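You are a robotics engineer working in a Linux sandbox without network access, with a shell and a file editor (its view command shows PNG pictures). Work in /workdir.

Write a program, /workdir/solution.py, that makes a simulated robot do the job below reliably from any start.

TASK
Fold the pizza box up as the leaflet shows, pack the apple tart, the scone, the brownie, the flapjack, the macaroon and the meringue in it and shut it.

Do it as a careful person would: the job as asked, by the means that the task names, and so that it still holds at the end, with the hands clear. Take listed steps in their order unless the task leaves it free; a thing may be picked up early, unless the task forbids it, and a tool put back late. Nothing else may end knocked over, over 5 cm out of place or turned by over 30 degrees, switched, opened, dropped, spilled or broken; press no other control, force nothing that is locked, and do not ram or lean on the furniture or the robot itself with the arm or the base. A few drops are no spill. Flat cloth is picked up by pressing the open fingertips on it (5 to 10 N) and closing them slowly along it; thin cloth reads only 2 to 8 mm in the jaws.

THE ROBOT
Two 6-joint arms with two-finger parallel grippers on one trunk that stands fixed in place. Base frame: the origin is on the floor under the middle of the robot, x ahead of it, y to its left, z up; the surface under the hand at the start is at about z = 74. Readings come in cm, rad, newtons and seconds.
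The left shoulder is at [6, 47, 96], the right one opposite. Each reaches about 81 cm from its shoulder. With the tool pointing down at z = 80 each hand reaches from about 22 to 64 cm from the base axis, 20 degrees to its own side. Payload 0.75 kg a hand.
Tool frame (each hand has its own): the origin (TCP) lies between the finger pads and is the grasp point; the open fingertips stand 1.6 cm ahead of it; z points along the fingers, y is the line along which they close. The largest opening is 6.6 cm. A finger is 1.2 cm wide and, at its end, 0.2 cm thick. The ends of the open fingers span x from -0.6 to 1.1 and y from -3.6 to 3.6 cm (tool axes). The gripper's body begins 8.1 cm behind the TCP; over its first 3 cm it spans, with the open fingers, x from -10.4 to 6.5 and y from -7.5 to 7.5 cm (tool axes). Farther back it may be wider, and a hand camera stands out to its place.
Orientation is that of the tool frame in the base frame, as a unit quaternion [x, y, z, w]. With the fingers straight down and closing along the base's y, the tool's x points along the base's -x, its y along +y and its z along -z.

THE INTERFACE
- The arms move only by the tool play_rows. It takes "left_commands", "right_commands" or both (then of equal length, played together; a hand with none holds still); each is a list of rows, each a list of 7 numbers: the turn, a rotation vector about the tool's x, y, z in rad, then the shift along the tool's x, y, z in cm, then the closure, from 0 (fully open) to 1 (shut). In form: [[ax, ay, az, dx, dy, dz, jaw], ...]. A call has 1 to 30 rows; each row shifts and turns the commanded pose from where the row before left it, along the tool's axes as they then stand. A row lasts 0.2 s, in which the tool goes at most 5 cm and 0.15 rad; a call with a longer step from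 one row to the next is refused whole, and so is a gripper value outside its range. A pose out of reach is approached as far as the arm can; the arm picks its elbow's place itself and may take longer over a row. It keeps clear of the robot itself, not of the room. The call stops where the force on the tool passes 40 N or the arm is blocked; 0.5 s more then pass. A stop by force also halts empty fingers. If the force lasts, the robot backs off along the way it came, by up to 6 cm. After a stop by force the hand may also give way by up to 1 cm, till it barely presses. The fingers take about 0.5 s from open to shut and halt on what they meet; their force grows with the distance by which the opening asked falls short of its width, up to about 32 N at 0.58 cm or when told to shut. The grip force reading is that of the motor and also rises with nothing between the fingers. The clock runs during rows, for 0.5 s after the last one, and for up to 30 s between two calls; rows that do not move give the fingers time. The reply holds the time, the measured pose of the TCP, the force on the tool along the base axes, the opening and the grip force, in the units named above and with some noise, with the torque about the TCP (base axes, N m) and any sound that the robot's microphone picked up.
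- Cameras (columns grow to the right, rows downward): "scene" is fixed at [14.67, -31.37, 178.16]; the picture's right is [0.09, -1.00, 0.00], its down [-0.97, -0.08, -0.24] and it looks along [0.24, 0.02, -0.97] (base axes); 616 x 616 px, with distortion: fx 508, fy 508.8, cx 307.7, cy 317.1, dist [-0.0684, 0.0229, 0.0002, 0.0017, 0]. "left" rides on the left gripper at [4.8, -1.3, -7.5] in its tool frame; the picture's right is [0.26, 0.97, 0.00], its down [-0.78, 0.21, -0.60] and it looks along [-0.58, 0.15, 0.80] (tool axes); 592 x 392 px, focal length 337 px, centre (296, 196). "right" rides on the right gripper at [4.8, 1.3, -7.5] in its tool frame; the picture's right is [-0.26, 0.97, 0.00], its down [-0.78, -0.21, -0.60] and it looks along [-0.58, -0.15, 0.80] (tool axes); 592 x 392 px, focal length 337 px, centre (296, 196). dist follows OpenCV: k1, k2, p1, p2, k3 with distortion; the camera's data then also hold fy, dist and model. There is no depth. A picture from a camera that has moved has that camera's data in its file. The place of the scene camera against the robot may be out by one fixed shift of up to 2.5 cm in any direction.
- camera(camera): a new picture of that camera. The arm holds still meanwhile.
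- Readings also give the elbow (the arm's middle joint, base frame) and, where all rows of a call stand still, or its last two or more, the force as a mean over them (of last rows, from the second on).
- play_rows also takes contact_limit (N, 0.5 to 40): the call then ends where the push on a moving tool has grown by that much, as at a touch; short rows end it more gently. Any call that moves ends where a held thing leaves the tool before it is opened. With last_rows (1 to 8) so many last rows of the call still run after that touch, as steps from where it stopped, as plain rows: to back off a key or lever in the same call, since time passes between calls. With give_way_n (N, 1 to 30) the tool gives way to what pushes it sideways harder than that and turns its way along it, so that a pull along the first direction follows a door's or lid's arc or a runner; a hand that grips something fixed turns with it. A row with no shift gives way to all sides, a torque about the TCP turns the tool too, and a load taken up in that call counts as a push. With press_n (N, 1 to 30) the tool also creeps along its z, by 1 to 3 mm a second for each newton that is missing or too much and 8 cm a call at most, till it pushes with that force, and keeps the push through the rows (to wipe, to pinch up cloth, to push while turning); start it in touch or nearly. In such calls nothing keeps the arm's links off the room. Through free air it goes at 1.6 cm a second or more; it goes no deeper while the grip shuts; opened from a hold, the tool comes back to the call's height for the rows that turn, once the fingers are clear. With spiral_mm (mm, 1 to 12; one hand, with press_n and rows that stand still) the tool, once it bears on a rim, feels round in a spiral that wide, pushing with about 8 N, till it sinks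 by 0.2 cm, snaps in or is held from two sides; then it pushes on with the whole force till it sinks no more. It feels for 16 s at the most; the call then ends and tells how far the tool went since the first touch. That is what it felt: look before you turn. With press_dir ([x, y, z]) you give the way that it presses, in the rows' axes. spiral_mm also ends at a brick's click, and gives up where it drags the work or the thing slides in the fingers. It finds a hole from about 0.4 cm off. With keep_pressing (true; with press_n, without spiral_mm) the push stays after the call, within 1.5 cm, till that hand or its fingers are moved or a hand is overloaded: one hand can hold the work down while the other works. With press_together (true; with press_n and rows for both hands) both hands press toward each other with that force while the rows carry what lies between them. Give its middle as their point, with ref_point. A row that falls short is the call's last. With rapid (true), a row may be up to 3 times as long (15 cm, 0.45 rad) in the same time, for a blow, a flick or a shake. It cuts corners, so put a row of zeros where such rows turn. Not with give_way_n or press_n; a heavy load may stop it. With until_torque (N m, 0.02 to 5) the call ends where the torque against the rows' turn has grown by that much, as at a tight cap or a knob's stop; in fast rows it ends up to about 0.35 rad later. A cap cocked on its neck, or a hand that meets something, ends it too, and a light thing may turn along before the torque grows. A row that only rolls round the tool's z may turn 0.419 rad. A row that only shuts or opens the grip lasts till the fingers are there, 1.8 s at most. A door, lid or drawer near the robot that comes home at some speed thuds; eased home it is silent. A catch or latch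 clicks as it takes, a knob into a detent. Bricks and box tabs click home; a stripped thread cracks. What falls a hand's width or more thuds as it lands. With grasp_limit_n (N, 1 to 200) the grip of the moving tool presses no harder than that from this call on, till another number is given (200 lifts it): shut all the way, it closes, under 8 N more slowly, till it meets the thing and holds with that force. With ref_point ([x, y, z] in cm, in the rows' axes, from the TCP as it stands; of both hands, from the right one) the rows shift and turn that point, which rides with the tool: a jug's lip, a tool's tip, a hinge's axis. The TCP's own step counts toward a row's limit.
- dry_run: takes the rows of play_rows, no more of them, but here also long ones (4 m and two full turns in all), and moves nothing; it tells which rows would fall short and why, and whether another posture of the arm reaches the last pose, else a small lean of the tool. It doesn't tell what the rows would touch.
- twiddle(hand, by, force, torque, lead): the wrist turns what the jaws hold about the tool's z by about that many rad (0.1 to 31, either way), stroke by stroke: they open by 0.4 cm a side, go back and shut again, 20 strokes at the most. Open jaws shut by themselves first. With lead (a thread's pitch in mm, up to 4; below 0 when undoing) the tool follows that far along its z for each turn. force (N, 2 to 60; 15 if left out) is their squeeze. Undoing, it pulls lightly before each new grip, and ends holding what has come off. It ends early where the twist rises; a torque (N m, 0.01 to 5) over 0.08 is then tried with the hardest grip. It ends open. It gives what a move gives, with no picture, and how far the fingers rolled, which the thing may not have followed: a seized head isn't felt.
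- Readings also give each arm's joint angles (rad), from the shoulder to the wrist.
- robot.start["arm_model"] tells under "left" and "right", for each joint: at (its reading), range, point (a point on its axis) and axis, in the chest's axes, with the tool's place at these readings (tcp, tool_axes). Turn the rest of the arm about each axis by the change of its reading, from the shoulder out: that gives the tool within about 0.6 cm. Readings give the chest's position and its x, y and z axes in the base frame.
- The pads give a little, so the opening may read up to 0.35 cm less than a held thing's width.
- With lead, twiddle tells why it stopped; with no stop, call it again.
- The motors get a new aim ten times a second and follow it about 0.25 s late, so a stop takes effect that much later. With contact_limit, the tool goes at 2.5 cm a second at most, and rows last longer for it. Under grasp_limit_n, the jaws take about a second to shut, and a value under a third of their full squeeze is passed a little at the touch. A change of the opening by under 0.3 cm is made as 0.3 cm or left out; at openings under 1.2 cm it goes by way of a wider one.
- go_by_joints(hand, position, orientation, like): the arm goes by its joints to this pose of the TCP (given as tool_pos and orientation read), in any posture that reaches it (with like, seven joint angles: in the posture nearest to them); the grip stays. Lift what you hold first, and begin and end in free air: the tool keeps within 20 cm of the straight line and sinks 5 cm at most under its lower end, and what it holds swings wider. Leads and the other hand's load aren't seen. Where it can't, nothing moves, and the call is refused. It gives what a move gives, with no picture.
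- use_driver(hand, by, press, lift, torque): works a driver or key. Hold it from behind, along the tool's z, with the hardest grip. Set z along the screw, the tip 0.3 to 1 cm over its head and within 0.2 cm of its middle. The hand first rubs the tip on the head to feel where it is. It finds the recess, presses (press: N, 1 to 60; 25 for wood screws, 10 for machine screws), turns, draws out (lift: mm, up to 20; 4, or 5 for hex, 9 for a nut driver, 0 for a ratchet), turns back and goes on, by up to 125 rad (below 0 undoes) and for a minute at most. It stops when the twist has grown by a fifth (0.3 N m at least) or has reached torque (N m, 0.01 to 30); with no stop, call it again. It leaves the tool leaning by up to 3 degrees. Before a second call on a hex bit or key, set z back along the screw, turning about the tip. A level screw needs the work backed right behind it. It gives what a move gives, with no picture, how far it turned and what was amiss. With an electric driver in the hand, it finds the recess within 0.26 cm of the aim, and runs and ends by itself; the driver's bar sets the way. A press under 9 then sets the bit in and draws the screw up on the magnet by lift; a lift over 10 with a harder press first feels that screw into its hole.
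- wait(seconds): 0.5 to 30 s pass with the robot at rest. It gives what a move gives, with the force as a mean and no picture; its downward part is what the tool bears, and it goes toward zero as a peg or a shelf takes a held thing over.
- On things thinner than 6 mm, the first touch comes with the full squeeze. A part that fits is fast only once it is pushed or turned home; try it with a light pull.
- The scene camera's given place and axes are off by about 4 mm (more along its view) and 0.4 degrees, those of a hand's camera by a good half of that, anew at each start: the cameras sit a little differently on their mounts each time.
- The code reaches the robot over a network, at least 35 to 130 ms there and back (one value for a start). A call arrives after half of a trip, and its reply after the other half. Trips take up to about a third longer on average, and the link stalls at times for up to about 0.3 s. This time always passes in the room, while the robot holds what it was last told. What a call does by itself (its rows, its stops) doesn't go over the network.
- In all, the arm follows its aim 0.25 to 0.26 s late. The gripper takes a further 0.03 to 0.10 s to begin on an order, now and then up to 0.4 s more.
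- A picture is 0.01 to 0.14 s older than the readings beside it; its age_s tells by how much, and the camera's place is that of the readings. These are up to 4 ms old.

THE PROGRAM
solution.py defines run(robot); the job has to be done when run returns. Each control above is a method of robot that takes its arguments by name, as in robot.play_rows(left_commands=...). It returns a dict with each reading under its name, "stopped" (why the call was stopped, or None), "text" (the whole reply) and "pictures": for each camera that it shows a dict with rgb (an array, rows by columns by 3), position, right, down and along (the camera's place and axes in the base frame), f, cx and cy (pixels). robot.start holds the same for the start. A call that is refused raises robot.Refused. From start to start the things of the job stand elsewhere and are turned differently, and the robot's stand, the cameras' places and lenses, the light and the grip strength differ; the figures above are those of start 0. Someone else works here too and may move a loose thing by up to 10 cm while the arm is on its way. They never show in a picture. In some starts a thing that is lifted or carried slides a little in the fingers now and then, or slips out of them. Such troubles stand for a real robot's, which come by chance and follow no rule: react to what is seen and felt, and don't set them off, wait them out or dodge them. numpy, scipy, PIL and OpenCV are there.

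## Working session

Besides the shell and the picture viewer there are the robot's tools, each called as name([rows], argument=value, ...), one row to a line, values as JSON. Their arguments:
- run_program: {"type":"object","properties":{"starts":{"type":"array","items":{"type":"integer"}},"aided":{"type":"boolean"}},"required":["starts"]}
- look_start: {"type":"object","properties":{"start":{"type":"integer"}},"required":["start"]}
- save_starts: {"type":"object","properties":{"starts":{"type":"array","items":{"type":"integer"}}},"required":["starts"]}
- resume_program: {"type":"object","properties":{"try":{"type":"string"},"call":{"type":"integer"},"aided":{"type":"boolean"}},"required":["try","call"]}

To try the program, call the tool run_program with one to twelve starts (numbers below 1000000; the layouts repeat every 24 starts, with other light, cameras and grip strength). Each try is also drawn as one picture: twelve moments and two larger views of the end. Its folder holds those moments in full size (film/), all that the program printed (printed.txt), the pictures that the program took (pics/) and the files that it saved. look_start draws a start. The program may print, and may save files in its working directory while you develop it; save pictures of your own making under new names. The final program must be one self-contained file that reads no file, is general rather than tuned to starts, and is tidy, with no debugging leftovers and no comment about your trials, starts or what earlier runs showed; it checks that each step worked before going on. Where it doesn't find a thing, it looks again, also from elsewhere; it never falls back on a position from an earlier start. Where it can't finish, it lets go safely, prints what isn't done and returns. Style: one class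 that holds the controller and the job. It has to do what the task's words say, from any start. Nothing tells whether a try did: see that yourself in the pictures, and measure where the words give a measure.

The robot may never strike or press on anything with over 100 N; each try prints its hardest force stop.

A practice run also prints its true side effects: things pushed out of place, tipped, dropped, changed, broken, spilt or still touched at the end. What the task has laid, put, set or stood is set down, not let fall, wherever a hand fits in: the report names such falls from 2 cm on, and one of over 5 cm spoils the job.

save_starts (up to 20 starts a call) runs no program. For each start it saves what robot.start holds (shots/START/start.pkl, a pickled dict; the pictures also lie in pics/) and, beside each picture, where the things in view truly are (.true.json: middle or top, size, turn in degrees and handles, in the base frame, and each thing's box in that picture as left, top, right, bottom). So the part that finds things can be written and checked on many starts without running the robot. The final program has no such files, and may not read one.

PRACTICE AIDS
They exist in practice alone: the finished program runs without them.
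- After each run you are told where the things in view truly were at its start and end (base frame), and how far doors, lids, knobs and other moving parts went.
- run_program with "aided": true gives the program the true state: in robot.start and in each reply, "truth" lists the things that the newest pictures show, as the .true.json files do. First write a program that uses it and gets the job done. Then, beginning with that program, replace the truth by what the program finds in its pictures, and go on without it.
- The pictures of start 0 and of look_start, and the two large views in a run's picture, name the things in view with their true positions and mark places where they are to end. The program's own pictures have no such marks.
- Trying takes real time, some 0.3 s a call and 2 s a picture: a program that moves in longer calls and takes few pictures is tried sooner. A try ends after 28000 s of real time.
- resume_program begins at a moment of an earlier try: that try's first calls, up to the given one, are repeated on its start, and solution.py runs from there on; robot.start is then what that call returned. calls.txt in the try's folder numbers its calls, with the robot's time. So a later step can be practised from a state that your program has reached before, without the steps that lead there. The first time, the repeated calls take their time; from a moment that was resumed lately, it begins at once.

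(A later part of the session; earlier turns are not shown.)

run_program(starts=[25,26,31,33,34,37,38,40,43,45,46,47], aided=true)

```text
start 25: the program ran to its end; ended at 280 s after 164 calls; force stops 0; side effects: none; picture: runs/090_start25/film.png
truly, at the start (base frame, cm): pizza box middle [43.0, -40.9, 74.1], turned -166.0 degrees; apple tart middle [27.2, -6.0, 74.9], turned -94.0 degrees; pizza box inside top [43.0, -41.1, 74.3], turned -166.0 degrees; scone middle [35.5, -2.9, 75.2], turned -19.0 degrees; brownie middle [44.8, -1.5, 75.0], turned -88.0 degrees; flapjack middle [51.9, -14.7, 74.9], turned 0.0 degrees; macaroon middle [45.9, 5.6, 75.2], turned -93.0 degrees; meringue middle [41.0, -12.7, 75.2], turned -76.0 degrees; pizza box right front ear middle [28.1, -31.5, 74.1], turned to -0.0 degrees (shut 90.0, open 0.0); pizza box front wall middle [40.0, -28.6, 74.1], turned to -0.0 degrees (shut 90.0, open 0.0); pizza box right side middle [31.2, -43.9, 74.1], turned to 0.0 degrees (shut 90.0, open 0.0); pizza box wall top middle [39.3, -25.9, 74.1], turned to -0.0 degrees (shut 90.0, open 0.0); pizza box inner wall middle [38.6, -23.2, 74.1], turned to 0.0 degrees (shut 90.0, open 0.0); pizza box left front ear middle [51.7, -25.7, 74.1], turned to -0.0 degrees (shut 90.0, open 0.0); pizza box left side middle [54.8, -38.0, 74.1], turned to 0.0 degrees (shut 90.0, open 0.0); pizza box right back ear middle [34.2, -56.1, 74.1], turned to 0.0 degrees (shut 90.0, open 0.0)
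truly, at the end (base frame, cm): pizza box middle [43.0, -40.9, 74.1], turned -166.0 degrees; apple tart middle [39.0, -46.5, 75.2], turned -139.0 degrees; pizza box inside top [43.0, -41.1, 74.3], turned -166.0 degrees; scone middle [49.6, -43.7, 75.5], turned -65.0 degrees; brownie middle [41.6, -37.8, 75.3], turned -166.0 degrees; flapjack middle [36.8, -39.0, 75.2], turned 14.0 degrees; macaroon middle [47.3, -36.3, 75.5], turned -152.0 degrees; meringue middle [43.9, -45.2, 75.5], turned -110.0 degrees; pizza box right lid wing middle [38.2, -68.1, 74.1], turned to 0.0 degrees (shut 90.0, open 0.0); pizza box right back ear middle [34.2, -56.1, 74.1], turned to 0.0 degrees (shut 90.0, open 0.0); pizza box lid middle [48.9, -65.1, 74.1], turned to -0.0 degrees (shut 90.0, open 0.0); pizza box lid flap middle [51.7, -76.4, 74.1], turned to 0.0 degrees (shut 90.0, open 0.0); pizza box back wall middle [46.0, -53.3, 74.1], turned to 0.0 degrees (shut 90.0, open 0.0); pizza box right side middle [31.2, -43.9, 74.1], turned to 0.0 degrees (shut 90.0, open 0.0)
truly, parts that move: pizza box right front ear turns from 90 (shut) to 0 (open) degrees: -0 at the start, -0 to -0 on the way, 0 at the end; pizza box front wall turns from 90 (shut) to 0 (open) degrees: -0 at the start, -0 to -0 on the way, 0 at the end; pizza box right side turns from 90 (shut) to 0 (open) degrees: 0 at the start, 0 to 0 on the way, 0 at the end; pizza box wall top turns from 90 (shut) to 0 (open) degrees: -0 at the start, -0 to -0 on the way, 0 at the end; pizza box inner wall turns from 90 (shut) to 0 (open) degrees: 0 at the start, 0 to 0 on the way, 0 at the end; pizza box left front ear turns from 90 (shut) to 0 (open) degrees: -0 at the start, -0 to -0 on the way, 0 at the end; pizza box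 left side turns from 90 (shut) to 0 (open) degrees: 0 at the start, 0 to 0 on the way, 0 at the end; pizza box right back ear turns from 90 (shut) to 0 (open) degrees: 0 at the start, 0 to 0 on the way, 0 at the end

start 26: the program ran to its end; ended at 338 s after 192 calls; force stops 0; side effects: none; picture: runs/090_start26/film.png
truly, at the start (base frame, cm): pizza box middle [44.9, -35.6, 74.1], turned -172.0 degrees; apple tart middle [40.2, 7.0, 74.9], turned -128.0 degrees; pizza box inside top [45.0, -35.8, 74.3], turned -172.0 degrees; scone middle [36.0, -5.4, 75.2], turned -38.0 degrees; brownie middle [48.9, 3.2, 75.0], turned -70.0 degrees; flapjack middle [48.5, -2.8, 74.9], turned -5.0 degrees; macaroon middle [58.7, 5.1, 75.2], turned -115.0 degrees; meringue middle [60.7, -10.4, 75.2], turned -72.0 degrees; pizza box front wall middle [43.1, -23.1, 74.1], turned to -0.0 degrees (shut 90.0, open 0.0); pizza box wall top middle [42.7, -20.2, 74.1], turned to -0.0 degrees (shut 90.0, open 0.0); pizza box right side middle [32.9, -37.4, 74.1], turned to 0.0 degrees (shut 90.0, open 0.0); pizza box right front ear middle [31.1, -24.7, 74.1], turned to -0.0 degrees (shut 90.0, open 0.0); pizza box inner wall middle [42.3, -17.5, 74.1], turned to 0.0 degrees (shut 90.0, open 0.0); pizza box left front ear middle [55.1, -21.2, 74.1], turned to -0.0 degrees (shut 90.0, open 0.0); pizza box left side middle [57.0, -33.8, 74.1], turned to 0.0 degrees (shut 90.0, open 0.0); pizza box back wall middle [46.8, -48.1, 74.1], turned to -0.0 degrees (shut 90.0, open 0.0)
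truly, at the end (base frame, cm): pizza box middle [45.0, -35.7, 74.1], turned -172.0 degrees; apple tart middle [51.2, -39.3, 75.2], turned 180.0 degrees; pizza box inside top [45.0, -35.8, 74.3], turned -172.0 degrees; scone middle [40.3, -40.7, 75.5], turned -91.0 degrees; brownie middle [45.1, -32.2, 75.3], turned -82.0 degrees; flapjack middle [45.7, -39.9, 75.2], turned -82.0 degrees; macaroon middle [50.5, -31.3, 75.5], turned 179.0 degrees; meringue middle [39.3, -33.1, 75.5], turned -97.0 degrees; pizza box right lid wing middle [37.5, -62.2, 74.2], turned to 0.0 degrees (shut 90.0, open 0.0); pizza box lid flap middle [50.2, -71.8, 74.1], turned to 0.0 degrees (shut 90.0, open 0.0); pizza box right back ear middle [34.8, -49.9, 74.2], turned to 0.0 degrees (shut 90.0, open 0.0); pizza box lid middle [48.5, -60.2, 74.2], turned to -0.0 degrees (shut 90.0, open 0.0)
truly, parts that move: pizza box front wall turns from 90 (shut) to 0 (open) degrees: -0 at the start, -0 to -0 on the way, -0 at the end; pizza box wall top turns from 90 (shut) to 0 (open) degrees: -0 at the start, -0 to -0 on the way, 0 at the end; pizza box right side turns from 90 (shut) to 0 (open) degrees: 0 at the start, 0 to 0 on the way, 0 at the end; pizza box right front ear turns from 90 (shut) to 0 (open) degrees: -0 at the start, -0 to -0 on the way, 0 at the end; pizza box inner wall turns from 90 (shut) to 0 (open) degrees: 0 at the start, 0 to 0 on the way, 0 at the end; pizza box left front ear turns from 90 (shut) to 0 (open) degrees: -0 at the start, -0 to -0 on the way, 0 at the end; pizza box left side turns from 90 (shut) to 0 (open) degrees: 0 at the start, 0 to 0 on the way, 0 at the end; pizza box back wall turns from 90 (shut) to 0 (open) degrees: -0 at the start, -0 to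 -0 on the way, 0 at the end

start 31: the program ran to its end; ended at 389 s after 212 calls; force stops 0; side effects: none; picture: runs/090_start31/film.png
truly, at the start (base frame, cm): pizza box middle [36.7, -32.5, 74.1], turned 166.0 degrees; apple tart middle [34.5, 7.5, 74.9], turned -68.0 degrees; pizza box inside top [36.7, -32.7, 74.3], turned 166.0 degrees; scone middle [35.8, -6.1, 75.2], turned -57.0 degrees; brownie middle [43.7, 4.6, 75.0], turned -94.0 degrees; flapjack middle [44.4, -5.8, 74.9], turned -12.0 degrees; macaroon middle [58.6, 3.4, 75.2], turned -65.0 degrees; meringue middle [50.7, 2.9, 75.2], turned -76.0 degrees; pizza box left side middle [48.5, -35.4, 74.1], turned to 0.0 degrees (shut 90.0, open 0.0); pizza box left back ear middle [45.5, -47.7, 74.1], turned to 0.0 degrees (shut 90.0, open 0.0); pizza box back wall middle [33.7, -44.8, 74.1], turned to -0.0 degrees (shut 90.0, open 0.0); folded green t-shirt middle [40.6, 86.1, 77.0], turned -89.0 degrees; pizza box left front ear middle [51.5, -23.0, 74.1], turned to -0.0 degrees (shut 90.0, open 0.0); pizza box front wall middle [39.7, -20.2, 74.1], turned to -0.0 degrees (shut 90.0, open 0.0); folded blue t-shirt middle [41.1, 86.6, 75.0], turned -91.0 degrees; pizza box wall top middle [40.4, -17.5, 74.1], turned to -0.0 degrees (shut 90.0, open 0.0)
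truly, at the end (base frame, cm): pizza box middle [36.8, -32.4, 74.1], turned 166.0 degrees; apple tart middle [41.4, -38.3, 75.2], turned -141.0 degrees; pizza box inside top [36.8, -32.6, 74.3], turned 166.0 degrees; scone middle [30.1, -35.4, 75.5], turned -130.0 degrees; brownie middle [32.3, -27.8, 75.3], turned -103.0 degrees; flapjack middle [35.4, -36.7, 75.2], turned -12.0 degrees; macaroon middle [37.3, -27.4, 75.5], turned -152.0 degrees; meringue middle [42.8, -30.3, 75.5], turned -136.0 degrees; pizza box lid flap middle [28.2, -67.9, 74.1], turned to 0.0 degrees (shut 90.0, open 0.0); pizza box lid middle [30.9, -56.5, 74.1], turned to -0.0 degrees (shut 90.0, open 0.0); pizza box left lid wing middle [41.7, -59.5, 74.1], turned to 0.0 degrees (shut 90.0, open 0.0); pizza box back wall middle [33.8, -44.7, 74.1], turned to 0.0 degrees (shut 90.0, open 0.0)
truly, parts that move: pizza box left side turns from 90 (shut) to 0 (open) degrees: 0 at the start, 0 to 0 on the way, 0 at the end; pizza box left back ear turns from 90 (shut) to 0 (open) degrees: 0 at the start, 0 to 0 on the way, 0 at the end; pizza box back wall turns from 90 (shut) to 0 (open) degrees: -0 at the start, -0 to -0 on the way, 0 at the end; pizza box left front ear turns from 90 (shut) to 0 (open) degrees: -0 at the start, -0 to -0 on the way, 0 at the end; pizza box front wall turns from 90 (shut) to 0 (open) degrees: -0 at the start, -0 to -0 on the way, 0 at the end; pizza box wall top turns from 90 (shut) to 0 (open) degrees: -0 at the start, -0 to -0 on the way, -0 at the end; pizza box right side turns from 90 (shut) to 0 (open) degrees: 0 at the start, 0 to 0 on the way, 0 at the end; pizza box inner wall turns from 90 (shut) to 0 (open) degrees: 0 at the start, 0 to 0 on the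 way, -0 at the end

start 33: the program ran to its end; ended at 363 s after 216 calls; force stops 0; side effects: none; picture: runs/090_start33/film.png
truly, at the start (base frame, cm): pizza box middle [51.5, -33.4, 74.1], turned 176.0 degrees; apple tart middle [40.4, 6.2, 74.9], turned -104.0 degrees; pizza box inside top [51.5, -33.5, 74.3], turned 176.0 degrees; scone middle [38.5, -1.5, 75.2], turned -29.0 degrees; brownie middle [49.2, 6.7, 75.0], turned -88.0 degrees; flapjack middle [49.5, 0.7, 74.9], turned -17.0 degrees; macaroon middle [58.0, 3.3, 75.2], turned -73.0 degrees; meringue middle [53.5, -8.6, 75.2], turned -98.0 degrees; pizza box right front ear middle [40.2, -19.8, 74.1], turned to -0.0 degrees (shut 90.0, open 0.0); pizza box right side middle [39.4, -32.6, 74.1], turned to 0.0 degrees (shut 90.0, open 0.0); pizza box wall top middle [52.6, -17.9, 74.1], turned to -0.0 degrees (shut 90.0, open 0.0); pizza box front wall middle [52.4, -20.7, 74.1], turned to -0.0 degrees (shut 90.0, open 0.0); pizza box inner wall middle [52.7, -15.1, 74.1], turned to 0.0 degrees (shut 90.0, open 0.0); pizza box right back ear middle [38.6, -45.2, 74.1], turned to 0.0 degrees (shut 90.0, open 0.0)
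truly, at the end (base frame, cm): pizza box middle [51.6, -33.3, 74.1], turned 176.0 degrees; scone middle [45.5, -37.4, 75.5], turned -94.0 degrees; brownie middle [51.6, -30.1, 75.3], turned 176.0 degrees; flapjack middle [46.1, -29.7, 75.2], turned 176.0 degrees; macaroon middle [57.4, -30.3, 75.5], turned -151.0 degrees; pizza box right lid wing middle [38.7, -57.7, 74.2], turned to 0.0 degrees (shut 90.0, open 0.0); pizza box lid flap middle [49.1, -69.8, 74.1], turned to 0.0 degrees (shut 90.0, open 0.0); pizza box lid middle [49.9, -58.1, 74.1], turned to -0.0 degrees (shut 90.0, open 0.0)
truly, parts that move: pizza box right front ear turns from 90 (shut) to 0 (open) degrees: -0 at the start, -0 to -0 on the way, 0 at the end; pizza box right side turns from 90 (shut) to 0 (open) degrees: 0 at the start, 0 to 0.1 on the way, 0.1 at the end; pizza box wall top turns from 90 (shut) to 0 (open) degrees: -0 at the start, -0 to -0 on the way, 0 at the end; pizza box front wall turns from 90 (shut) to 0 (open) degrees: -0 at the start, -0 to -0 on the way, 0 at the end; pizza box inner wall turns from 90 (shut) to 0 (open) degrees: 0 at the start, 0 to 0 on the way, 0 at the end; pizza box right back ear turns from 90 (shut) to 0 (open) degrees: 0 at the start, 0 to 0.1 on the way, 0.1 at the end; pizza box right lid wing turns from 90 (shut) to 0 (open) degrees: 0 at the start, 0 to 0 on the way, 0 at the end; pizza box lid flap turns from 90 (shut) to 0 (open) degrees: 0 at the start, 0 to 0 on the way, 0 at the end

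start 34: the program ran to its end; ended at 389 s after 213 calls; force stops 0; side effects: none; picture: runs/090_start34/film.png
truly, at the start (base frame, cm): pizza box middle [42.9, -32.9, 74.1], turned -171.0 degrees; apple tart middle [40.4, 8.7, 74.9], turned -96.0 degrees; pizza box inside top [42.9, -33.1, 74.3], turned -171.0 degrees; scone middle [40.4, -1.0, 75.2], turned -65.0 degrees; brownie middle [50.5, 8.3, 75.0], turned -85.0 degrees; flapjack middle [48.3, -5.8, 74.9], turned -29.0 degrees; macaroon middle [61.3, 4.9, 75.2], turned -75.0 degrees; meringue middle [58.9, -11.4, 75.2], turned -103.0 degrees; pizza box front wall middle [40.9, -20.4, 74.1], turned to -0.0 degrees (shut 90.0, open 0.0); pizza box wall top middle [40.4, -17.6, 74.1], turned to -0.0 degrees (shut 90.0, open 0.0); pizza box right side middle [30.9, -34.8, 74.1], turned to 0.0 degrees (shut 90.0, open 0.0); pizza box right front ear middle [28.9, -22.2, 74.1], turned to -0.0 degrees (shut 90.0, open 0.0); pizza box inner wall middle [40.0, -14.8, 74.1], turned to 0.0 degrees (shut 90.0, open 0.0); pizza box left side middle [54.9, -31.0, 74.1], turned to 0.0 degrees (shut 90.0, open 0.0); pizza box left front ear middle [52.9, -18.4, 74.1], turned to -0.0 degrees (shut 90.0, open 0.0); pizza box back wall middle [44.9, -45.4, 74.1], turned to -0.0 degrees (shut 90.0, open 0.0)
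truly, at the end (base frame, cm): pizza box middle [42.9, -32.9, 74.1], turned -171.0 degrees; apple tart middle [37.3, -30.5, 75.2], turned -162.0 degrees; pizza box inside top [42.9, -33.1, 74.3], turned -171.0 degrees; scone middle [38.1, -38.2, 75.5], turned -102.0 degrees; brownie middle [42.5, -29.7, 75.3], turned -81.0 degrees; flapjack middle [43.7, -37.4, 75.2], turned 10.0 degrees; macaroon middle [48.1, -28.6, 75.5], turned -140.0 degrees; meringue middle [48.9, -36.5, 75.5], turned -123.0 degrees; pizza box right lid wing middle [35.8, -59.5, 74.1], turned to 0.0 degrees (shut 90.0, open 0.0); pizza box lid flap middle [48.6, -69.0, 74.1], turned to 0.0 degrees (shut 90.0, open 0.0); pizza box lid middle [46.8, -57.4, 74.1], turned to -0.0 degrees (shut 90.0, open 0.0); pizza box right back ear middle [32.9, -47.3, 74.1], turned to 0.0 degrees (shut 90.0, open 0.0)
truly, parts that move: pizza box front wall turns from 90 (shut) to 0 (open) degrees: -0 at the start, -0 to -0 on the way, 0 at the end; pizza box wall top turns from 90 (shut) to 0 (open) degrees: -0 at the start, -0 to -0 on the way, 0 at the end; pizza box right side turns from 90 (shut) to 0 (open) degrees: 0 at the start, 0 to 0 on the way, 0 at the end; pizza box right front ear turns from 90 (shut) to 0 (open) degrees: -0 at the start, -0 to -0 on the way, 0 at the end; pizza box inner wall turns from 90 (shut) to 0 (open) degrees: 0 at the start, 0 to 0 on the way, 0 at the end; pizza box left side turns from 90 (shut) to 0 (open) degrees: 0 at the start, 0 to 0 on the way, 0 at the end; pizza box left front ear turns from 90 (shut) to 0 (open) degrees: -0 at the start, -0 to -0 on the way, 0 at the end; pizza box back wall turns from 90 (shut) to 0 (open) degrees: -0 at the start, -0 to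 -0 on the way, 0 at the end

start 37: the program ran to its end; ended at 314 s after 186 calls; force stops 0; side effects: none; picture: runs/090_start37/film.png
truly, at the start (base frame, cm): pizza box middle [51.7, -33.1, 74.1], turned 176.0 degrees; apple tart middle [41.9, 6.1, 74.9], turned -114.0 degrees; pizza box inside top [51.7, -33.3, 74.3], turned 176.0 degrees; scone middle [36.2, -5.8, 75.2], turned -76.0 degrees; brownie middle [49.6, 3.5, 75.0], turned -95.0 degrees; flapjack middle [49.2, -7.0, 74.9], turned 12.0 degrees; macaroon middle [60.5, 4.2, 75.2], turned -104.0 degrees; meringue middle [57.9, -2.8, 75.2], turned -108.0 degrees; pizza box right side middle [39.6, -32.3, 74.1], turned to 0.0 degrees (shut 90.0, open 0.0); pizza box right back ear middle [38.8, -44.9, 74.1], turned to 0.0 degrees (shut 90.0, open 0.0); pizza box back wall middle [50.9, -45.7, 74.1], turned to -0.0 degrees (shut 90.0, open 0.0); pizza box right front ear middle [40.4, -19.6, 74.1], turned to -0.0 degrees (shut 90.0, open 0.0); pizza box front wall middle [52.5, -20.4, 74.1], turned to -0.0 degrees (shut 90.0, open 0.0); pizza box left side middle [63.9, -33.9, 74.1], turned to 0.0 degrees (shut 90.0, open 0.0); pizza box wall top middle [52.7, -17.6, 74.1], turned to -0.0 degrees (shut 90.0, open 0.0); pizza box left back ear middle [63.0, -46.5, 74.1], turned to 0.0 degrees (shut 90.0, open 0.0)
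truly, at the end (base frame, cm): pizza box middle [51.7, -33.1, 74.1], turned 176.0 degrees; apple tart middle [56.7, -37.9, 75.2], turned -178.0 degrees; pizza box inside top [51.7, -33.2, 74.3], turned 176.0 degrees; scone middle [45.6, -37.1, 75.5], turned -141.0 degrees; brownie middle [46.4, -29.4, 75.3], turned 176.0 degrees; flapjack middle [51.5, -37.5, 75.2], turned -4.0 degrees; macaroon middle [57.0, -29.9, 75.5], turned 178.0 degrees; meringue middle [51.9, -29.8, 75.5], turned -160.0 degrees; pizza box right lid wing middle [39.0, -57.5, 74.1], turned to 0.0 degrees (shut 90.0, open 0.0); pizza box lid flap middle [49.4, -69.5, 74.1], turned to 0.0 degrees (shut 90.0, open 0.0); pizza box lid middle [50.1, -57.8, 74.1], turned to -0.0 degrees (shut 90.0, open 0.0)
truly, parts that move: pizza box right side turns from 90 (shut) to 0 (open) degrees: 0 at the start, 0 to 0 on the way, 0 at the end; pizza box right back ear turns from 90 (shut) to 0 (open) degrees: 0 at the start, 0 to 0 on the way, 0 at the end; pizza box back wall turns from 90 (shut) to 0 (open) degrees: -0 at the start, -0 to -0 on the way, 0 at the end; pizza box right front ear turns from 90 (shut) to 0 (open) degrees: -0 at the start, -0 to -0 on the way, 0 at the end; pizza box front wall turns from 90 (shut) to 0 (open) degrees: -0 at the start, -0 to -0 on the way, 0 at the end; pizza box left side turns from 90 (shut) to 0 (open) degrees: 0 at the start, 0 to 0 on the way, 0 at the end; pizza box wall top turns from 90 (shut) to 0 (open) degrees: -0 at the start, -0 to -0 on the way, -0 at the end; pizza box left back ear turns from 90 (shut) to 0 (open) degrees: 0 at the start, 0 to 0 on the way, 0 at the end

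start 38: the program ran to its end; ended at 348 s after 192 calls; force stops 0; side effects: none; picture: runs/090_start38/film.png
truly, at the start (base frame, cm): pizza box middle [47.8, -35.1, 74.1], turned -164.0 degrees; apple tart middle [41.2, 5.9, 74.9], turned -105.0 degrees; pizza box inside top [47.9, -35.2, 74.3], turned -164.0 degrees; scone middle [36.2, -5.0, 75.2], turned -75.0 degrees; brownie middle [48.0, 4.8, 75.0], turned -71.0 degrees; flapjack middle [56.2, -12.4, 74.9], turned 8.0 degrees; macaroon middle [46.6, -2.7, 75.2], turned -105.0 degrees; meringue middle [56.5, -5.8, 75.2], turned -65.0 degrees; pizza box front wall middle [44.3, -22.9, 74.1], turned to -0.0 degrees (shut 90.0, open 0.0); pizza box right front ear middle [32.6, -26.2, 74.1], turned to -0.0 degrees (shut 90.0, open 0.0); pizza box wall top middle [43.5, -20.2, 74.1], turned to -0.0 degrees (shut 90.0, open 0.0); pizza box inner wall middle [42.8, -17.5, 74.1], turned to 0.0 degrees (shut 90.0, open 0.0); pizza box right side middle [36.2, -38.4, 74.1], turned to 0.0 degrees (shut 90.0, open 0.0); pizza box left front ear middle [56.0, -19.4, 74.1], turned to -0.0 degrees (shut 90.0, open 0.0); pizza box left side middle [59.5, -31.7, 74.1], turned to 0.0 degrees (shut 90.0, open 0.0); pizza box back wall middle [51.4, -47.2, 74.1], turned to -0.0 degrees (shut 90.0, open 0.0)
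truly, at the end (base frame, cm): pizza box middle [47.9, -35.0, 74.1], turned -164.0 degrees; apple tart middle [41.7, -33.6, 75.2], turned -150.0 degrees; pizza box inside top [47.9, -35.2, 74.3], turned -164.0 degrees; scone middle [43.8, -40.9, 75.5], turned -120.0 degrees; brownie middle [52.2, -30.4, 75.3], turned -74.0 degrees; flapjack middle [53.9, -37.9, 75.2], turned 18.0 degrees; macaroon middle [48.9, -39.5, 75.5], turned -134.0 degrees; meringue middle [47.5, -31.7, 75.5], turned -100.0 degrees; pizza box right lid wing middle [44.1, -62.3, 74.2], turned to 0.0 degrees (shut 90.0, open 0.0); pizza box right back ear middle [39.7, -50.5, 74.2], turned to 0.0 degrees (shut 90.0, open 0.0); pizza box lid flap middle [58.0, -70.1, 74.1], turned to 0.0 degrees (shut 90.0, open 0.0)
truly, parts that move: pizza box front wall turns from 90 (shut) to 0 (open) degrees: -0 at the start, -0 to -0 on the way, 0 at the end; pizza box right front ear turns from 90 (shut) to 0 (open) degrees: -0 at the start, -0 to -0 on the way, 0 at the end; pizza box wall top turns from 90 (shut) to 0 (open) degrees: -0 at the start, -0 to -0 on the way, 0 at the end; pizza box inner wall turns from 90 (shut) to 0 (open) degrees: 0 at the start, 0 to 0 on the way, 0 at the end; pizza box right side turns from 90 (shut) to 0 (open) degrees: 0 at the start, 0 to 0 on the way, 0 at the end; pizza box left front ear turns from 90 (shut) to 0 (open) degrees: -0 at the start, -0 to -0 on the way, 0 at the end; pizza box left side turns from 90 (shut) to 0 (open) degrees: 0 at the start, 0 to 0 on the way, 0 at the end; pizza box back wall turns from 90 (shut) to 0 (open) degrees: -0 at the start, -0 to -0 on the way, 0 at the end

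start 40: the program ran to its end; ended at 336 s after 198 calls; force stops 0; side effects: none; picture: runs/090_start40/film.png
truly, at the start (base frame, cm): pizza box middle [51.8, -34.3, 74.1], turned 176.0 degrees; apple tart middle [33.5, -2.7, 74.9], turned -94.0 degrees; pizza box inside top [51.8, -34.4, 74.3], turned 176.0 degrees; scone middle [39.8, -0.9, 75.2], turned -86.0 degrees; brownie middle [48.9, 5.7, 75.0], turned -76.0 degrees; flapjack middle [48.2, -2.0, 74.9], turned -3.0 degrees; macaroon middle [59.1, 7.7, 75.2], turned -111.0 degrees; meringue middle [54.9, -8.5, 75.2], turned -60.0 degrees; pizza box right front ear middle [40.7, -20.6, 74.1], turned to -0.0 degrees (shut 90.0, open 0.0); pizza box right side middle [39.7, -33.3, 74.1], turned to 0.0 degrees (shut 90.0, open 0.0); pizza box front wall middle [52.8, -21.6, 74.1], turned to -0.0 degrees (shut 90.0, open 0.0); pizza box wall top middle [53.0, -18.8, 74.1], turned to -0.0 degrees (shut 90.0, open 0.0); pizza box inner wall middle [53.2, -16.0, 74.1], turned to 0.0 degrees (shut 90.0, open 0.0); pizza box right back ear middle [38.8, -45.9, 74.1], turned to 0.0 degrees (shut 90.0, open 0.0); pizza box back wall middle [50.9, -46.9, 74.1], turned to -0.0 degrees (shut 90.0, open 0.0); pizza box left front ear middle [64.9, -22.4, 74.1], turned to -0.0 degrees (shut 90.0, open 0.0)
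truly, at the end (base frame, cm): pizza box middle [51.8, -34.3, 74.1], turned 176.0 degrees; apple tart middle [46.6, -38.2, 75.2], turned -158.0 degrees; pizza box inside top [51.8, -34.4, 74.3], turned 176.0 degrees; scone middle [51.7, -38.5, 75.5], turned -149.0 degrees; brownie middle [46.6, -30.5, 75.3], turned -94.0 degrees; flapjack middle [56.6, -39.0, 75.2], turned -94.0 degrees; macaroon middle [57.7, -31.2, 75.5], turned 158.0 degrees; meringue middle [52.8, -30.7, 75.5], turned -98.0 degrees; pizza box right lid wing middle [38.8, -58.5, 74.1], turned to 0.0 degrees (shut 90.0, open 0.0); pizza box lid flap middle [49.1, -70.7, 74.1], turned to 0.0 degrees (shut 90.0, open 0.0); pizza box lid middle [50.0, -59.0, 74.1], turned to -0.0 degrees (shut 90.0, open 0.0)
truly, parts that move: pizza box right front ear turns from 90 (shut) to 0 (open) degrees: -0 at the start, -0 to -0 on the way, 0 at the end; pizza box right side turns from 90 (shut) to 0 (open) degrees: 0 at the start, 0 to 0 on the way, 0 at the end; pizza box front wall turns from 90 (shut) to 0 (open) degrees: -0 at the start, -0 to -0 on the way, 0 at the end; pizza box wall top turns from 90 (shut) to 0 (open) degrees: -0 at the start, -0 to -0 on the way, -0 at the end; pizza box inner wall turns from 90 (shut) to 0 (open) degrees: 0 at the start, 0 to 0 on the way, -0 at the end; pizza box right back ear turns from 90 (shut) to 0 (open) degrees: 0 at the start, 0 to 0 on the way, 0 at the end; pizza box back wall turns from 90 (shut) to 0 (open) degrees: -0 at the start, -0 to -0 on the way, 0 at the end; pizza box left front ear turns from 90 (shut) to 0 (open) degrees: -0 at the start, -0 to -0 on the way, 0 at the end

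start 43: the program ran to its end; ended at 322 s after 186 calls; force stops 0; side effects: none; picture: runs/090_start43/film.png
truly, at the start (base frame, cm): pizza box middle [47.5, -33.2, 74.1], turned 167.0 degrees; apple tart middle [36.9, 6.9, 74.9], turned -96.0 degrees; pizza box inside top [47.4, -33.4, 74.3], turned 167.0 degrees; scone middle [36.8, -2.9, 75.2], turned -49.0 degrees; brownie middle [45.1, 3.5, 75.0], turned -99.0 degrees; flapjack middle [44.7, -2.3, 74.9], turned 5.0 degrees; macaroon middle [52.5, 2.5, 75.2], turned -68.0 degrees; meringue middle [55.8, -6.5, 75.2], turned -72.0 degrees; pizza box right side middle [35.6, -30.6, 74.1], turned to 0.0 degrees (shut 90.0, open 0.0); pizza box back wall middle [44.7, -45.6, 74.1], turned to -0.0 degrees (shut 90.0, open 0.0); pizza box right back ear middle [32.9, -42.9, 74.1], turned to 0.0 degrees (shut 90.0, open 0.0); pizza box front wall middle [50.2, -20.9, 74.1], turned to -0.0 degrees (shut 90.0, open 0.0); pizza box right front ear middle [38.4, -18.2, 74.1], turned to -0.0 degrees (shut 90.0, open 0.0); pizza box wall top middle [50.8, -18.1, 74.1], turned to -0.0 degrees (shut 90.0, open 0.0); pizza box left side middle [59.4, -35.9, 74.1], turned to 0.0 degrees (shut 90.0, open 0.0); pizza box inner wall middle [51.5, -15.4, 74.1], turned to 0.0 degrees (shut 90.0, open 0.0)
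truly, at the end (base frame, cm): pizza box middle [47.5, -33.2, 74.1], turned 167.0 degrees; apple tart middle [52.6, -39.0, 75.2], turned -170.0 degrees; pizza box inside top [47.5, -33.4, 74.3], turned 167.0 degrees; scone middle [40.6, -36.3, 75.5], turned -123.0 degrees; brownie middle [42.9, -28.8, 75.3], turned 167.0 degrees; flapjack middle [46.8, -37.8, 75.2], turned -14.0 degrees; macaroon middle [54.0, -31.2, 75.5], turned -156.0 degrees; meringue middle [48.1, -29.9, 75.5], turned -135.0 degrees; pizza box lid flap middle [39.6, -68.9, 74.1], turned to 0.0 degrees (shut 90.0, open 0.0); pizza box right lid wing middle [31.1, -55.4, 74.1], turned to 0.0 degrees (shut 90.0, open 0.0); pizza box lid middle [42.1, -57.5, 74.1], turned to -0.0 degrees (shut 90.0, open 0.0); pizza box left lid wing middle [53.0, -60.2, 74.1], turned to 0.0 degrees (shut 90.0, open 0.0); pizza box right back ear middle [32.9, -42.9, 74.2], turned to 0.0 degrees (shut 90.0, open 0.0)
truly, parts that move: pizza box right side turns from 90 (shut) to 0 (open) degrees: 0 at the start, 0 to 0 on the way, 0 at the end; pizza box back wall turns from 90 (shut) to 0 (open) degrees: -0 at the start, -0 to -0 on the way, 0 at the end; pizza box right back ear turns from 90 (shut) to 0 (open) degrees: 0 at the start, 0 to 0 on the way, 0 at the end; pizza box front wall turns from 90 (shut) to 0 (open) degrees: -0 at the start, -0 to -0 on the way, 0 at the end; pizza box right front ear turns from 90 (shut) to 0 (open) degrees: -0 at the start, -0 to -0 on the way, 0 at the end; pizza box wall top turns from 90 (shut) to 0 (open) degrees: -0 at the start, -0 to -0 on the way, -0 at the end; pizza box left side turns from 90 (shut) to 0 (open) degrees: 0 at the start, 0 to 0 on the way, 0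 at the end; pizza box inner wall turns from 90 (shut) to 0 (open) degrees: 0 at the start, 0 to 0 on the way, -0 at the end

start 45: the program ran to its end; ended at 431 s after 258 calls; force stops 0; side effects: none; picture: runs/090_start45/film.png
truly, at the start (base frame, cm): pizza box middle [51.6, -34.2, 74.1], turned -176.0 degrees; apple tart middle [39.5, 8.8, 74.9], turned -104.0 degrees; pizza box inside top [51.6, -34.3, 74.3], turned -176.0 degrees; scone middle [37.5, -5.3, 75.2], turned -58.0 degrees; brownie middle [48.5, 5.8, 75.0], turned -65.0 degrees; flapjack middle [49.4, -6.0, 74.9], turned 5.0 degrees; macaroon middle [59.3, 2.0, 75.2], turned -88.0 degrees; meringue middle [56.2, -7.2, 75.2], turned -90.0 degrees; pizza box right front ear middle [38.6, -22.3, 74.1], turned to -0.0 degrees (shut 90.0, open 0.0); pizza box right side middle [39.4, -35.0, 74.1], turned to 0.0 degrees (shut 90.0, open 0.0); pizza box front wall middle [50.7, -21.5, 74.1], turned to -0.0 degrees (shut 90.0, open 0.0); pizza box wall top middle [50.5, -18.7, 74.1], turned to -0.0 degrees (shut 90.0, open 0.0); pizza box inner wall middle [50.3, -15.9, 74.1], turned to 0.0 degrees (shut 90.0, open 0.0); pizza box right back ear middle [40.4, -47.6, 74.1], turned to 0.0 degrees (shut 90.0, open 0.0); pizza box left front ear middle [62.8, -20.6, 74.1], turned to -0.0 degrees (shut 90.0, open 0.0); pizza box back wall middle [52.5, -46.8, 74.1], turned to -0.0 degrees (shut 90.0, open 0.0)
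truly, at the end (base frame, cm): pizza box middle [51.6, -34.2, 74.1], turned -176.0 degrees; apple tart middle [46.2, -31.3, 75.2], turned -166.0 degrees; pizza box inside top [51.6, -34.3, 74.3], turned -176.0 degrees; scone middle [46.3, -39.1, 75.5], turned -113.0 degrees; brownie middle [51.4, -30.8, 75.3], turned -86.0 degrees; flapjack middle [52.3, -38.6, 75.2], turned 4.0 degrees; macaroon middle [61.0, 0.1, 75.2], turned -85.0 degrees; meringue middle [57.9, -38.1, 75.5], turned -133.0 degrees; pizza box right lid wing middle [42.2, -60.1, 74.1], turned to 0.0 degrees (shut 90.0, open 0.0); pizza box lid flap middle [54.2, -70.6, 74.1], turned to 0.0 degrees (shut 90.0, open 0.0)
truly, parts that move: pizza box right front ear turns from 90 (shut) to 0 (open) degrees: -0 at the start, -0 to -0 on the way, 0 at the end; pizza box right side turns from 90 (shut) to 0 (open) degrees: 0 at the start, 0 to 0 on the way, 0 at the end; pizza box front wall turns from 90 (shut) to 0 (open) degrees: -0 at the start, -0 to -0 on the way, 0 at the end; pizza box wall top turns from 90 (shut) to 0 (open) degrees: -0 at the start, -0 to -0 on the way, -0 at the end; pizza box inner wall turns from 90 (shut) to 0 (open) degrees: 0 at the start, 0 to 0 on the way, -0 at the end; pizza box right back ear turns from 90 (shut) to 0 (open) degrees: 0 at the start, 0 to 0 on the way, 0 at the end; pizza box left front ear turns from 90 (shut) to 0 (open) degrees: -0 at the start, -0 to -0 on the way, 0 at the end; pizza box back wall turns from 90 (shut) to 0 (open) degrees: -0 at the start, -0 to -0 on the way, 0 at the end
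the macaroon is out of reach

start 46: the program ran to its end; ended at 410 s after 230 calls; force stops 0; side effects: none; picture: runs/090_start46/film.png
truly, at the start (base frame, cm): pizza box middle [42.5, -31.8, 74.1], turned 163.0 degrees; apple tart middle [40.3, 5.2, 74.9], turned -60.0 degrees; pizza box inside top [42.4, -32.0, 74.3], turned 163.0 degrees; scone middle [37.2, -6.4, 75.2], turned -32.0 degrees; brownie middle [47.5, 8.1, 75.0], turned -94.0 degrees; flapjack middle [49.7, -3.9, 74.9], turned -16.0 degrees; macaroon middle [59.3, 3.3, 75.2], turned -105.0 degrees; meringue middle [60.7, -3.7, 75.2], turned -101.0 degrees; pizza box right front ear middle [34.7, -16.0, 74.1], turned to -0.0 degrees (shut 90.0, open 0.0); pizza box right side middle [30.9, -28.2, 74.1], turned to 0.0 degrees (shut 90.0, open 0.0); pizza box front wall middle [46.3, -19.7, 74.1], turned to -0.0 degrees (shut 90.0, open 0.0); pizza box wall top middle [47.1, -17.0, 74.1], turned to -0.0 degrees (shut 90.0, open 0.0); pizza box inner wall middle [48.0, -14.4, 74.1], turned to 0.0 degrees (shut 90.0, open 0.0); pizza box right back ear middle [27.1, -40.2, 74.1], turned to 0.0 degrees (shut 90.0, open 0.0); pizza box back wall middle [38.7, -43.9, 74.1], turned to -0.0 degrees (shut 90.0, open 0.0); pizza box left front ear middle [57.9, -23.3, 74.1], turned to -0.0 degrees (shut 90.0, open 0.0)
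truly, at the end (base frame, cm): pizza box middle [42.5, -31.8, 74.1], turned 163.0 degrees; apple tart middle [46.2, -37.8, 75.2], turned -141.0 degrees; pizza box inside top [42.4, -32.0, 74.3], turned 163.0 degrees; scone middle [35.9, -34.4, 75.5], turned -95.0 degrees; brownie middle [38.2, -27.1, 75.3], turned 163.0 degrees; flapjack middle [41.0, -36.2, 75.2], turned -109.0 degrees; macaroon middle [49.0, -30.3, 75.5], turned 164.0 degrees; meringue middle [43.0, -28.4, 75.5], turned -167.0 degrees; pizza box lid flap middle [31.6, -66.7, 74.1], turned to 0.0 degrees (shut 90.0, open 0.0); pizza box right lid wing middle [24.3, -52.5, 74.1], turned to -0.0 degrees (shut 90.0, open 0.0); pizza box lid middle [35.1, -55.5, 74.1], turned to -0.0 degrees (shut 90.0, open 0.0); pizza box left lid wing middle [45.6, -59.2, 74.2], turned to 0.0 degrees (shut 90.0, open 0.0)
truly, parts that move: pizza box right front ear turns from 90 (shut) to 0 (open) degrees: -0 at the start, -0 to -0 on the way, 0 at the end; pizza box right side turns from 90 (shut) to 0 (open) degrees: 0 at the start, 0 to 0 on the way, 0 at the end; pizza box front wall turns from 90 (shut) to 0 (open) degrees: -0 at the start, -0 to -0 on the way, 0 at the end; pizza box wall top turns from 90 (shut) to 0 (open) degrees: -0 at the start, -0 to -0 on the way, -0 at the end; pizza box inner wall turns from 90 (shut) to 0 (open) degrees: 0 at the start, 0 to 0 on the way, -0 at the end; pizza box right back ear turns from 90 (shut) to 0 (open) degrees: 0 at the start, 0 to 0 on the way, 0 at the end; pizza box back wall turns from 90 (shut) to 0 (open) degrees: -0 at the start, -0 to -0 on the way, 0 at the end; pizza box left front ear turns from 90 (shut) to 0 (open) degrees: -0 at the start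, -0 to -0 on the way, 0 at the end

start 47: the program ran to its end; ended at 336 s after 187 calls; force stops 0; side effects: none; picture: runs/090_start47/film.png
truly, at the start (base frame, cm): pizza box middle [41.7, -35.1, 74.1], turned 152.0 degrees; apple tart middle [42.0, 11.0, 74.9], turned -66.0 degrees; pizza box inside top [41.6, -35.3, 74.3], turned 152.0 degrees; scone middle [32.5, -9.0, 75.2], turned -44.0 degrees; brownie middle [43.1, 2.2, 75.0], turned -71.0 degrees; flapjack middle [43.7, -5.0, 74.9], turned -27.0 degrees; macaroon middle [61.8, -6.1, 75.2], turned -124.0 degrees; meringue middle [52.9, -10.7, 75.2], turned -114.0 degrees; pizza box right side middle [30.9, -29.5, 74.1], turned to 0.0 degrees (shut 90.0, open 0.0); pizza box back wall middle [35.8, -46.3, 74.1], turned to -0.0 degrees (shut 90.0, open 0.0); pizza box front wall middle [47.6, -23.9, 74.1], turned to -0.0 degrees (shut 90.0, open 0.0); pizza box left side middle [52.5, -40.7, 74.1], turned to 0.0 degrees (shut 90.0, open 0.0); pizza box right back ear middle [25.1, -40.7, 74.1], turned to 0.0 degrees (shut 90.0, open 0.0); pizza box wall top middle [48.9, -21.4, 74.1], turned to -0.0 degrees (shut 90.0, open 0.0); pizza box right front ear middle [36.9, -18.2, 74.1], turned to -0.0 degrees (shut 90.0, open 0.0); pizza box left back ear middle [46.6, -51.9, 74.1], turned to 0.0 degrees (shut 90.0, open 0.0)
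truly, at the end (base frame, cm): pizza box middle [41.7, -35.1, 74.1], turned 152.0 degrees; apple tart middle [43.7, -32.5, 75.2], turned -169.0 degrees; pizza box inside top [41.7, -35.2, 74.3], turned 152.0 degrees; scone middle [34.7, -36.5, 75.5], turned -129.0 degrees; brownie middle [38.0, -29.5, 75.3], turned -117.0 degrees; flapjack middle [40.2, -39.3, 75.2], turned -27.0 degrees; macaroon middle [48.5, -34.9, 75.5], turned 173.0 degrees; meringue middle [44.4, -41.5, 75.5], turned 174.0 degrees; pizza box lid flap middle [24.8, -67.4, 74.1], turned to 0.0 degrees (shut 90.0, open 0.0); pizza box lid middle [30.2, -57.1, 74.1], turned to -0.0 degrees (shut 90.0, open 0.0); pizza box left lid wing middle [40.0, -62.5, 74.2], turned to 0.0 degrees (shut 90.0, open 0.0); pizza box right lid wing middle [20.2, -52.2, 74.1], turned to 0.0 degrees (shut 90.0, open 0.0); pizza box back wall middle [35.9, -46.3, 74.1], turned to 0.0 degrees (shut 90.0, open 0.0)
truly, parts that move: pizza box right side turns from 90 (shut) to 0 (open) degrees: 0 at the start, 0 to 0 on the way, 0 at the end; pizza box back wall turns from 90 (shut) to 0 (open) degrees: -0 at the start, -0 to -0 on the way, 0 at the end; pizza box front wall turns from 90 (shut) to 0 (open) degrees: -0 at the start, -0 to -0 on the way, 0 at the end; pizza box left side turns from 90 (shut) to 0 (open) degrees: 0 at the start, 0 to 0 on the way, 0 at the end; pizza box right back ear turns from 90 (shut) to 0 (open) degrees: 0 at the start, 0 to 0 on the way, 0 at the end; pizza box wall top turns from 90 (shut) to 0 (open) degrees: -0 at the start, -0 to -0 on the way, -0 at the end; pizza box right front ear turns from 90 (shut) to 0 (open) degrees: -0 at the start, -0 to -0 on the way, 0 at the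 end; pizza box left back ear turns from 90 (shut) to 0 (open) degrees: 0 at the start, 0 to 0 on the way, 0 at the end
```

```bash
cd /workdir; for d in runs/090*; do echo "## $d"; grep -E "UNFIN|CRASH|ALL DONE|^time|Error" $d/log.txt; done
```

```text
## runs/090_start25
ALL DONE
time 280.1
## runs/090_start26
ALL DONE
time 337.5
## runs/090_start31
ALL DONE
time 388.7
## runs/090_start33
ALL DONE
time 363.0
## runs/090_start34
ALL DONE
time 389.1
## runs/090_start37
ALL DONE
time 314.4
## runs/090_start38
ALL DONE
time 347.5
## runs/090_start40
ALL DONE
time 335.6
## runs/090_start43
ALL DONE
time 321.7
## runs/090_start45
UNFINISHED the macaroon is out of reach
time 431.1
## runs/090_start46
ALL DONE
time 409.9
## runs/090_start47
ALL DONE
time 336.1
```

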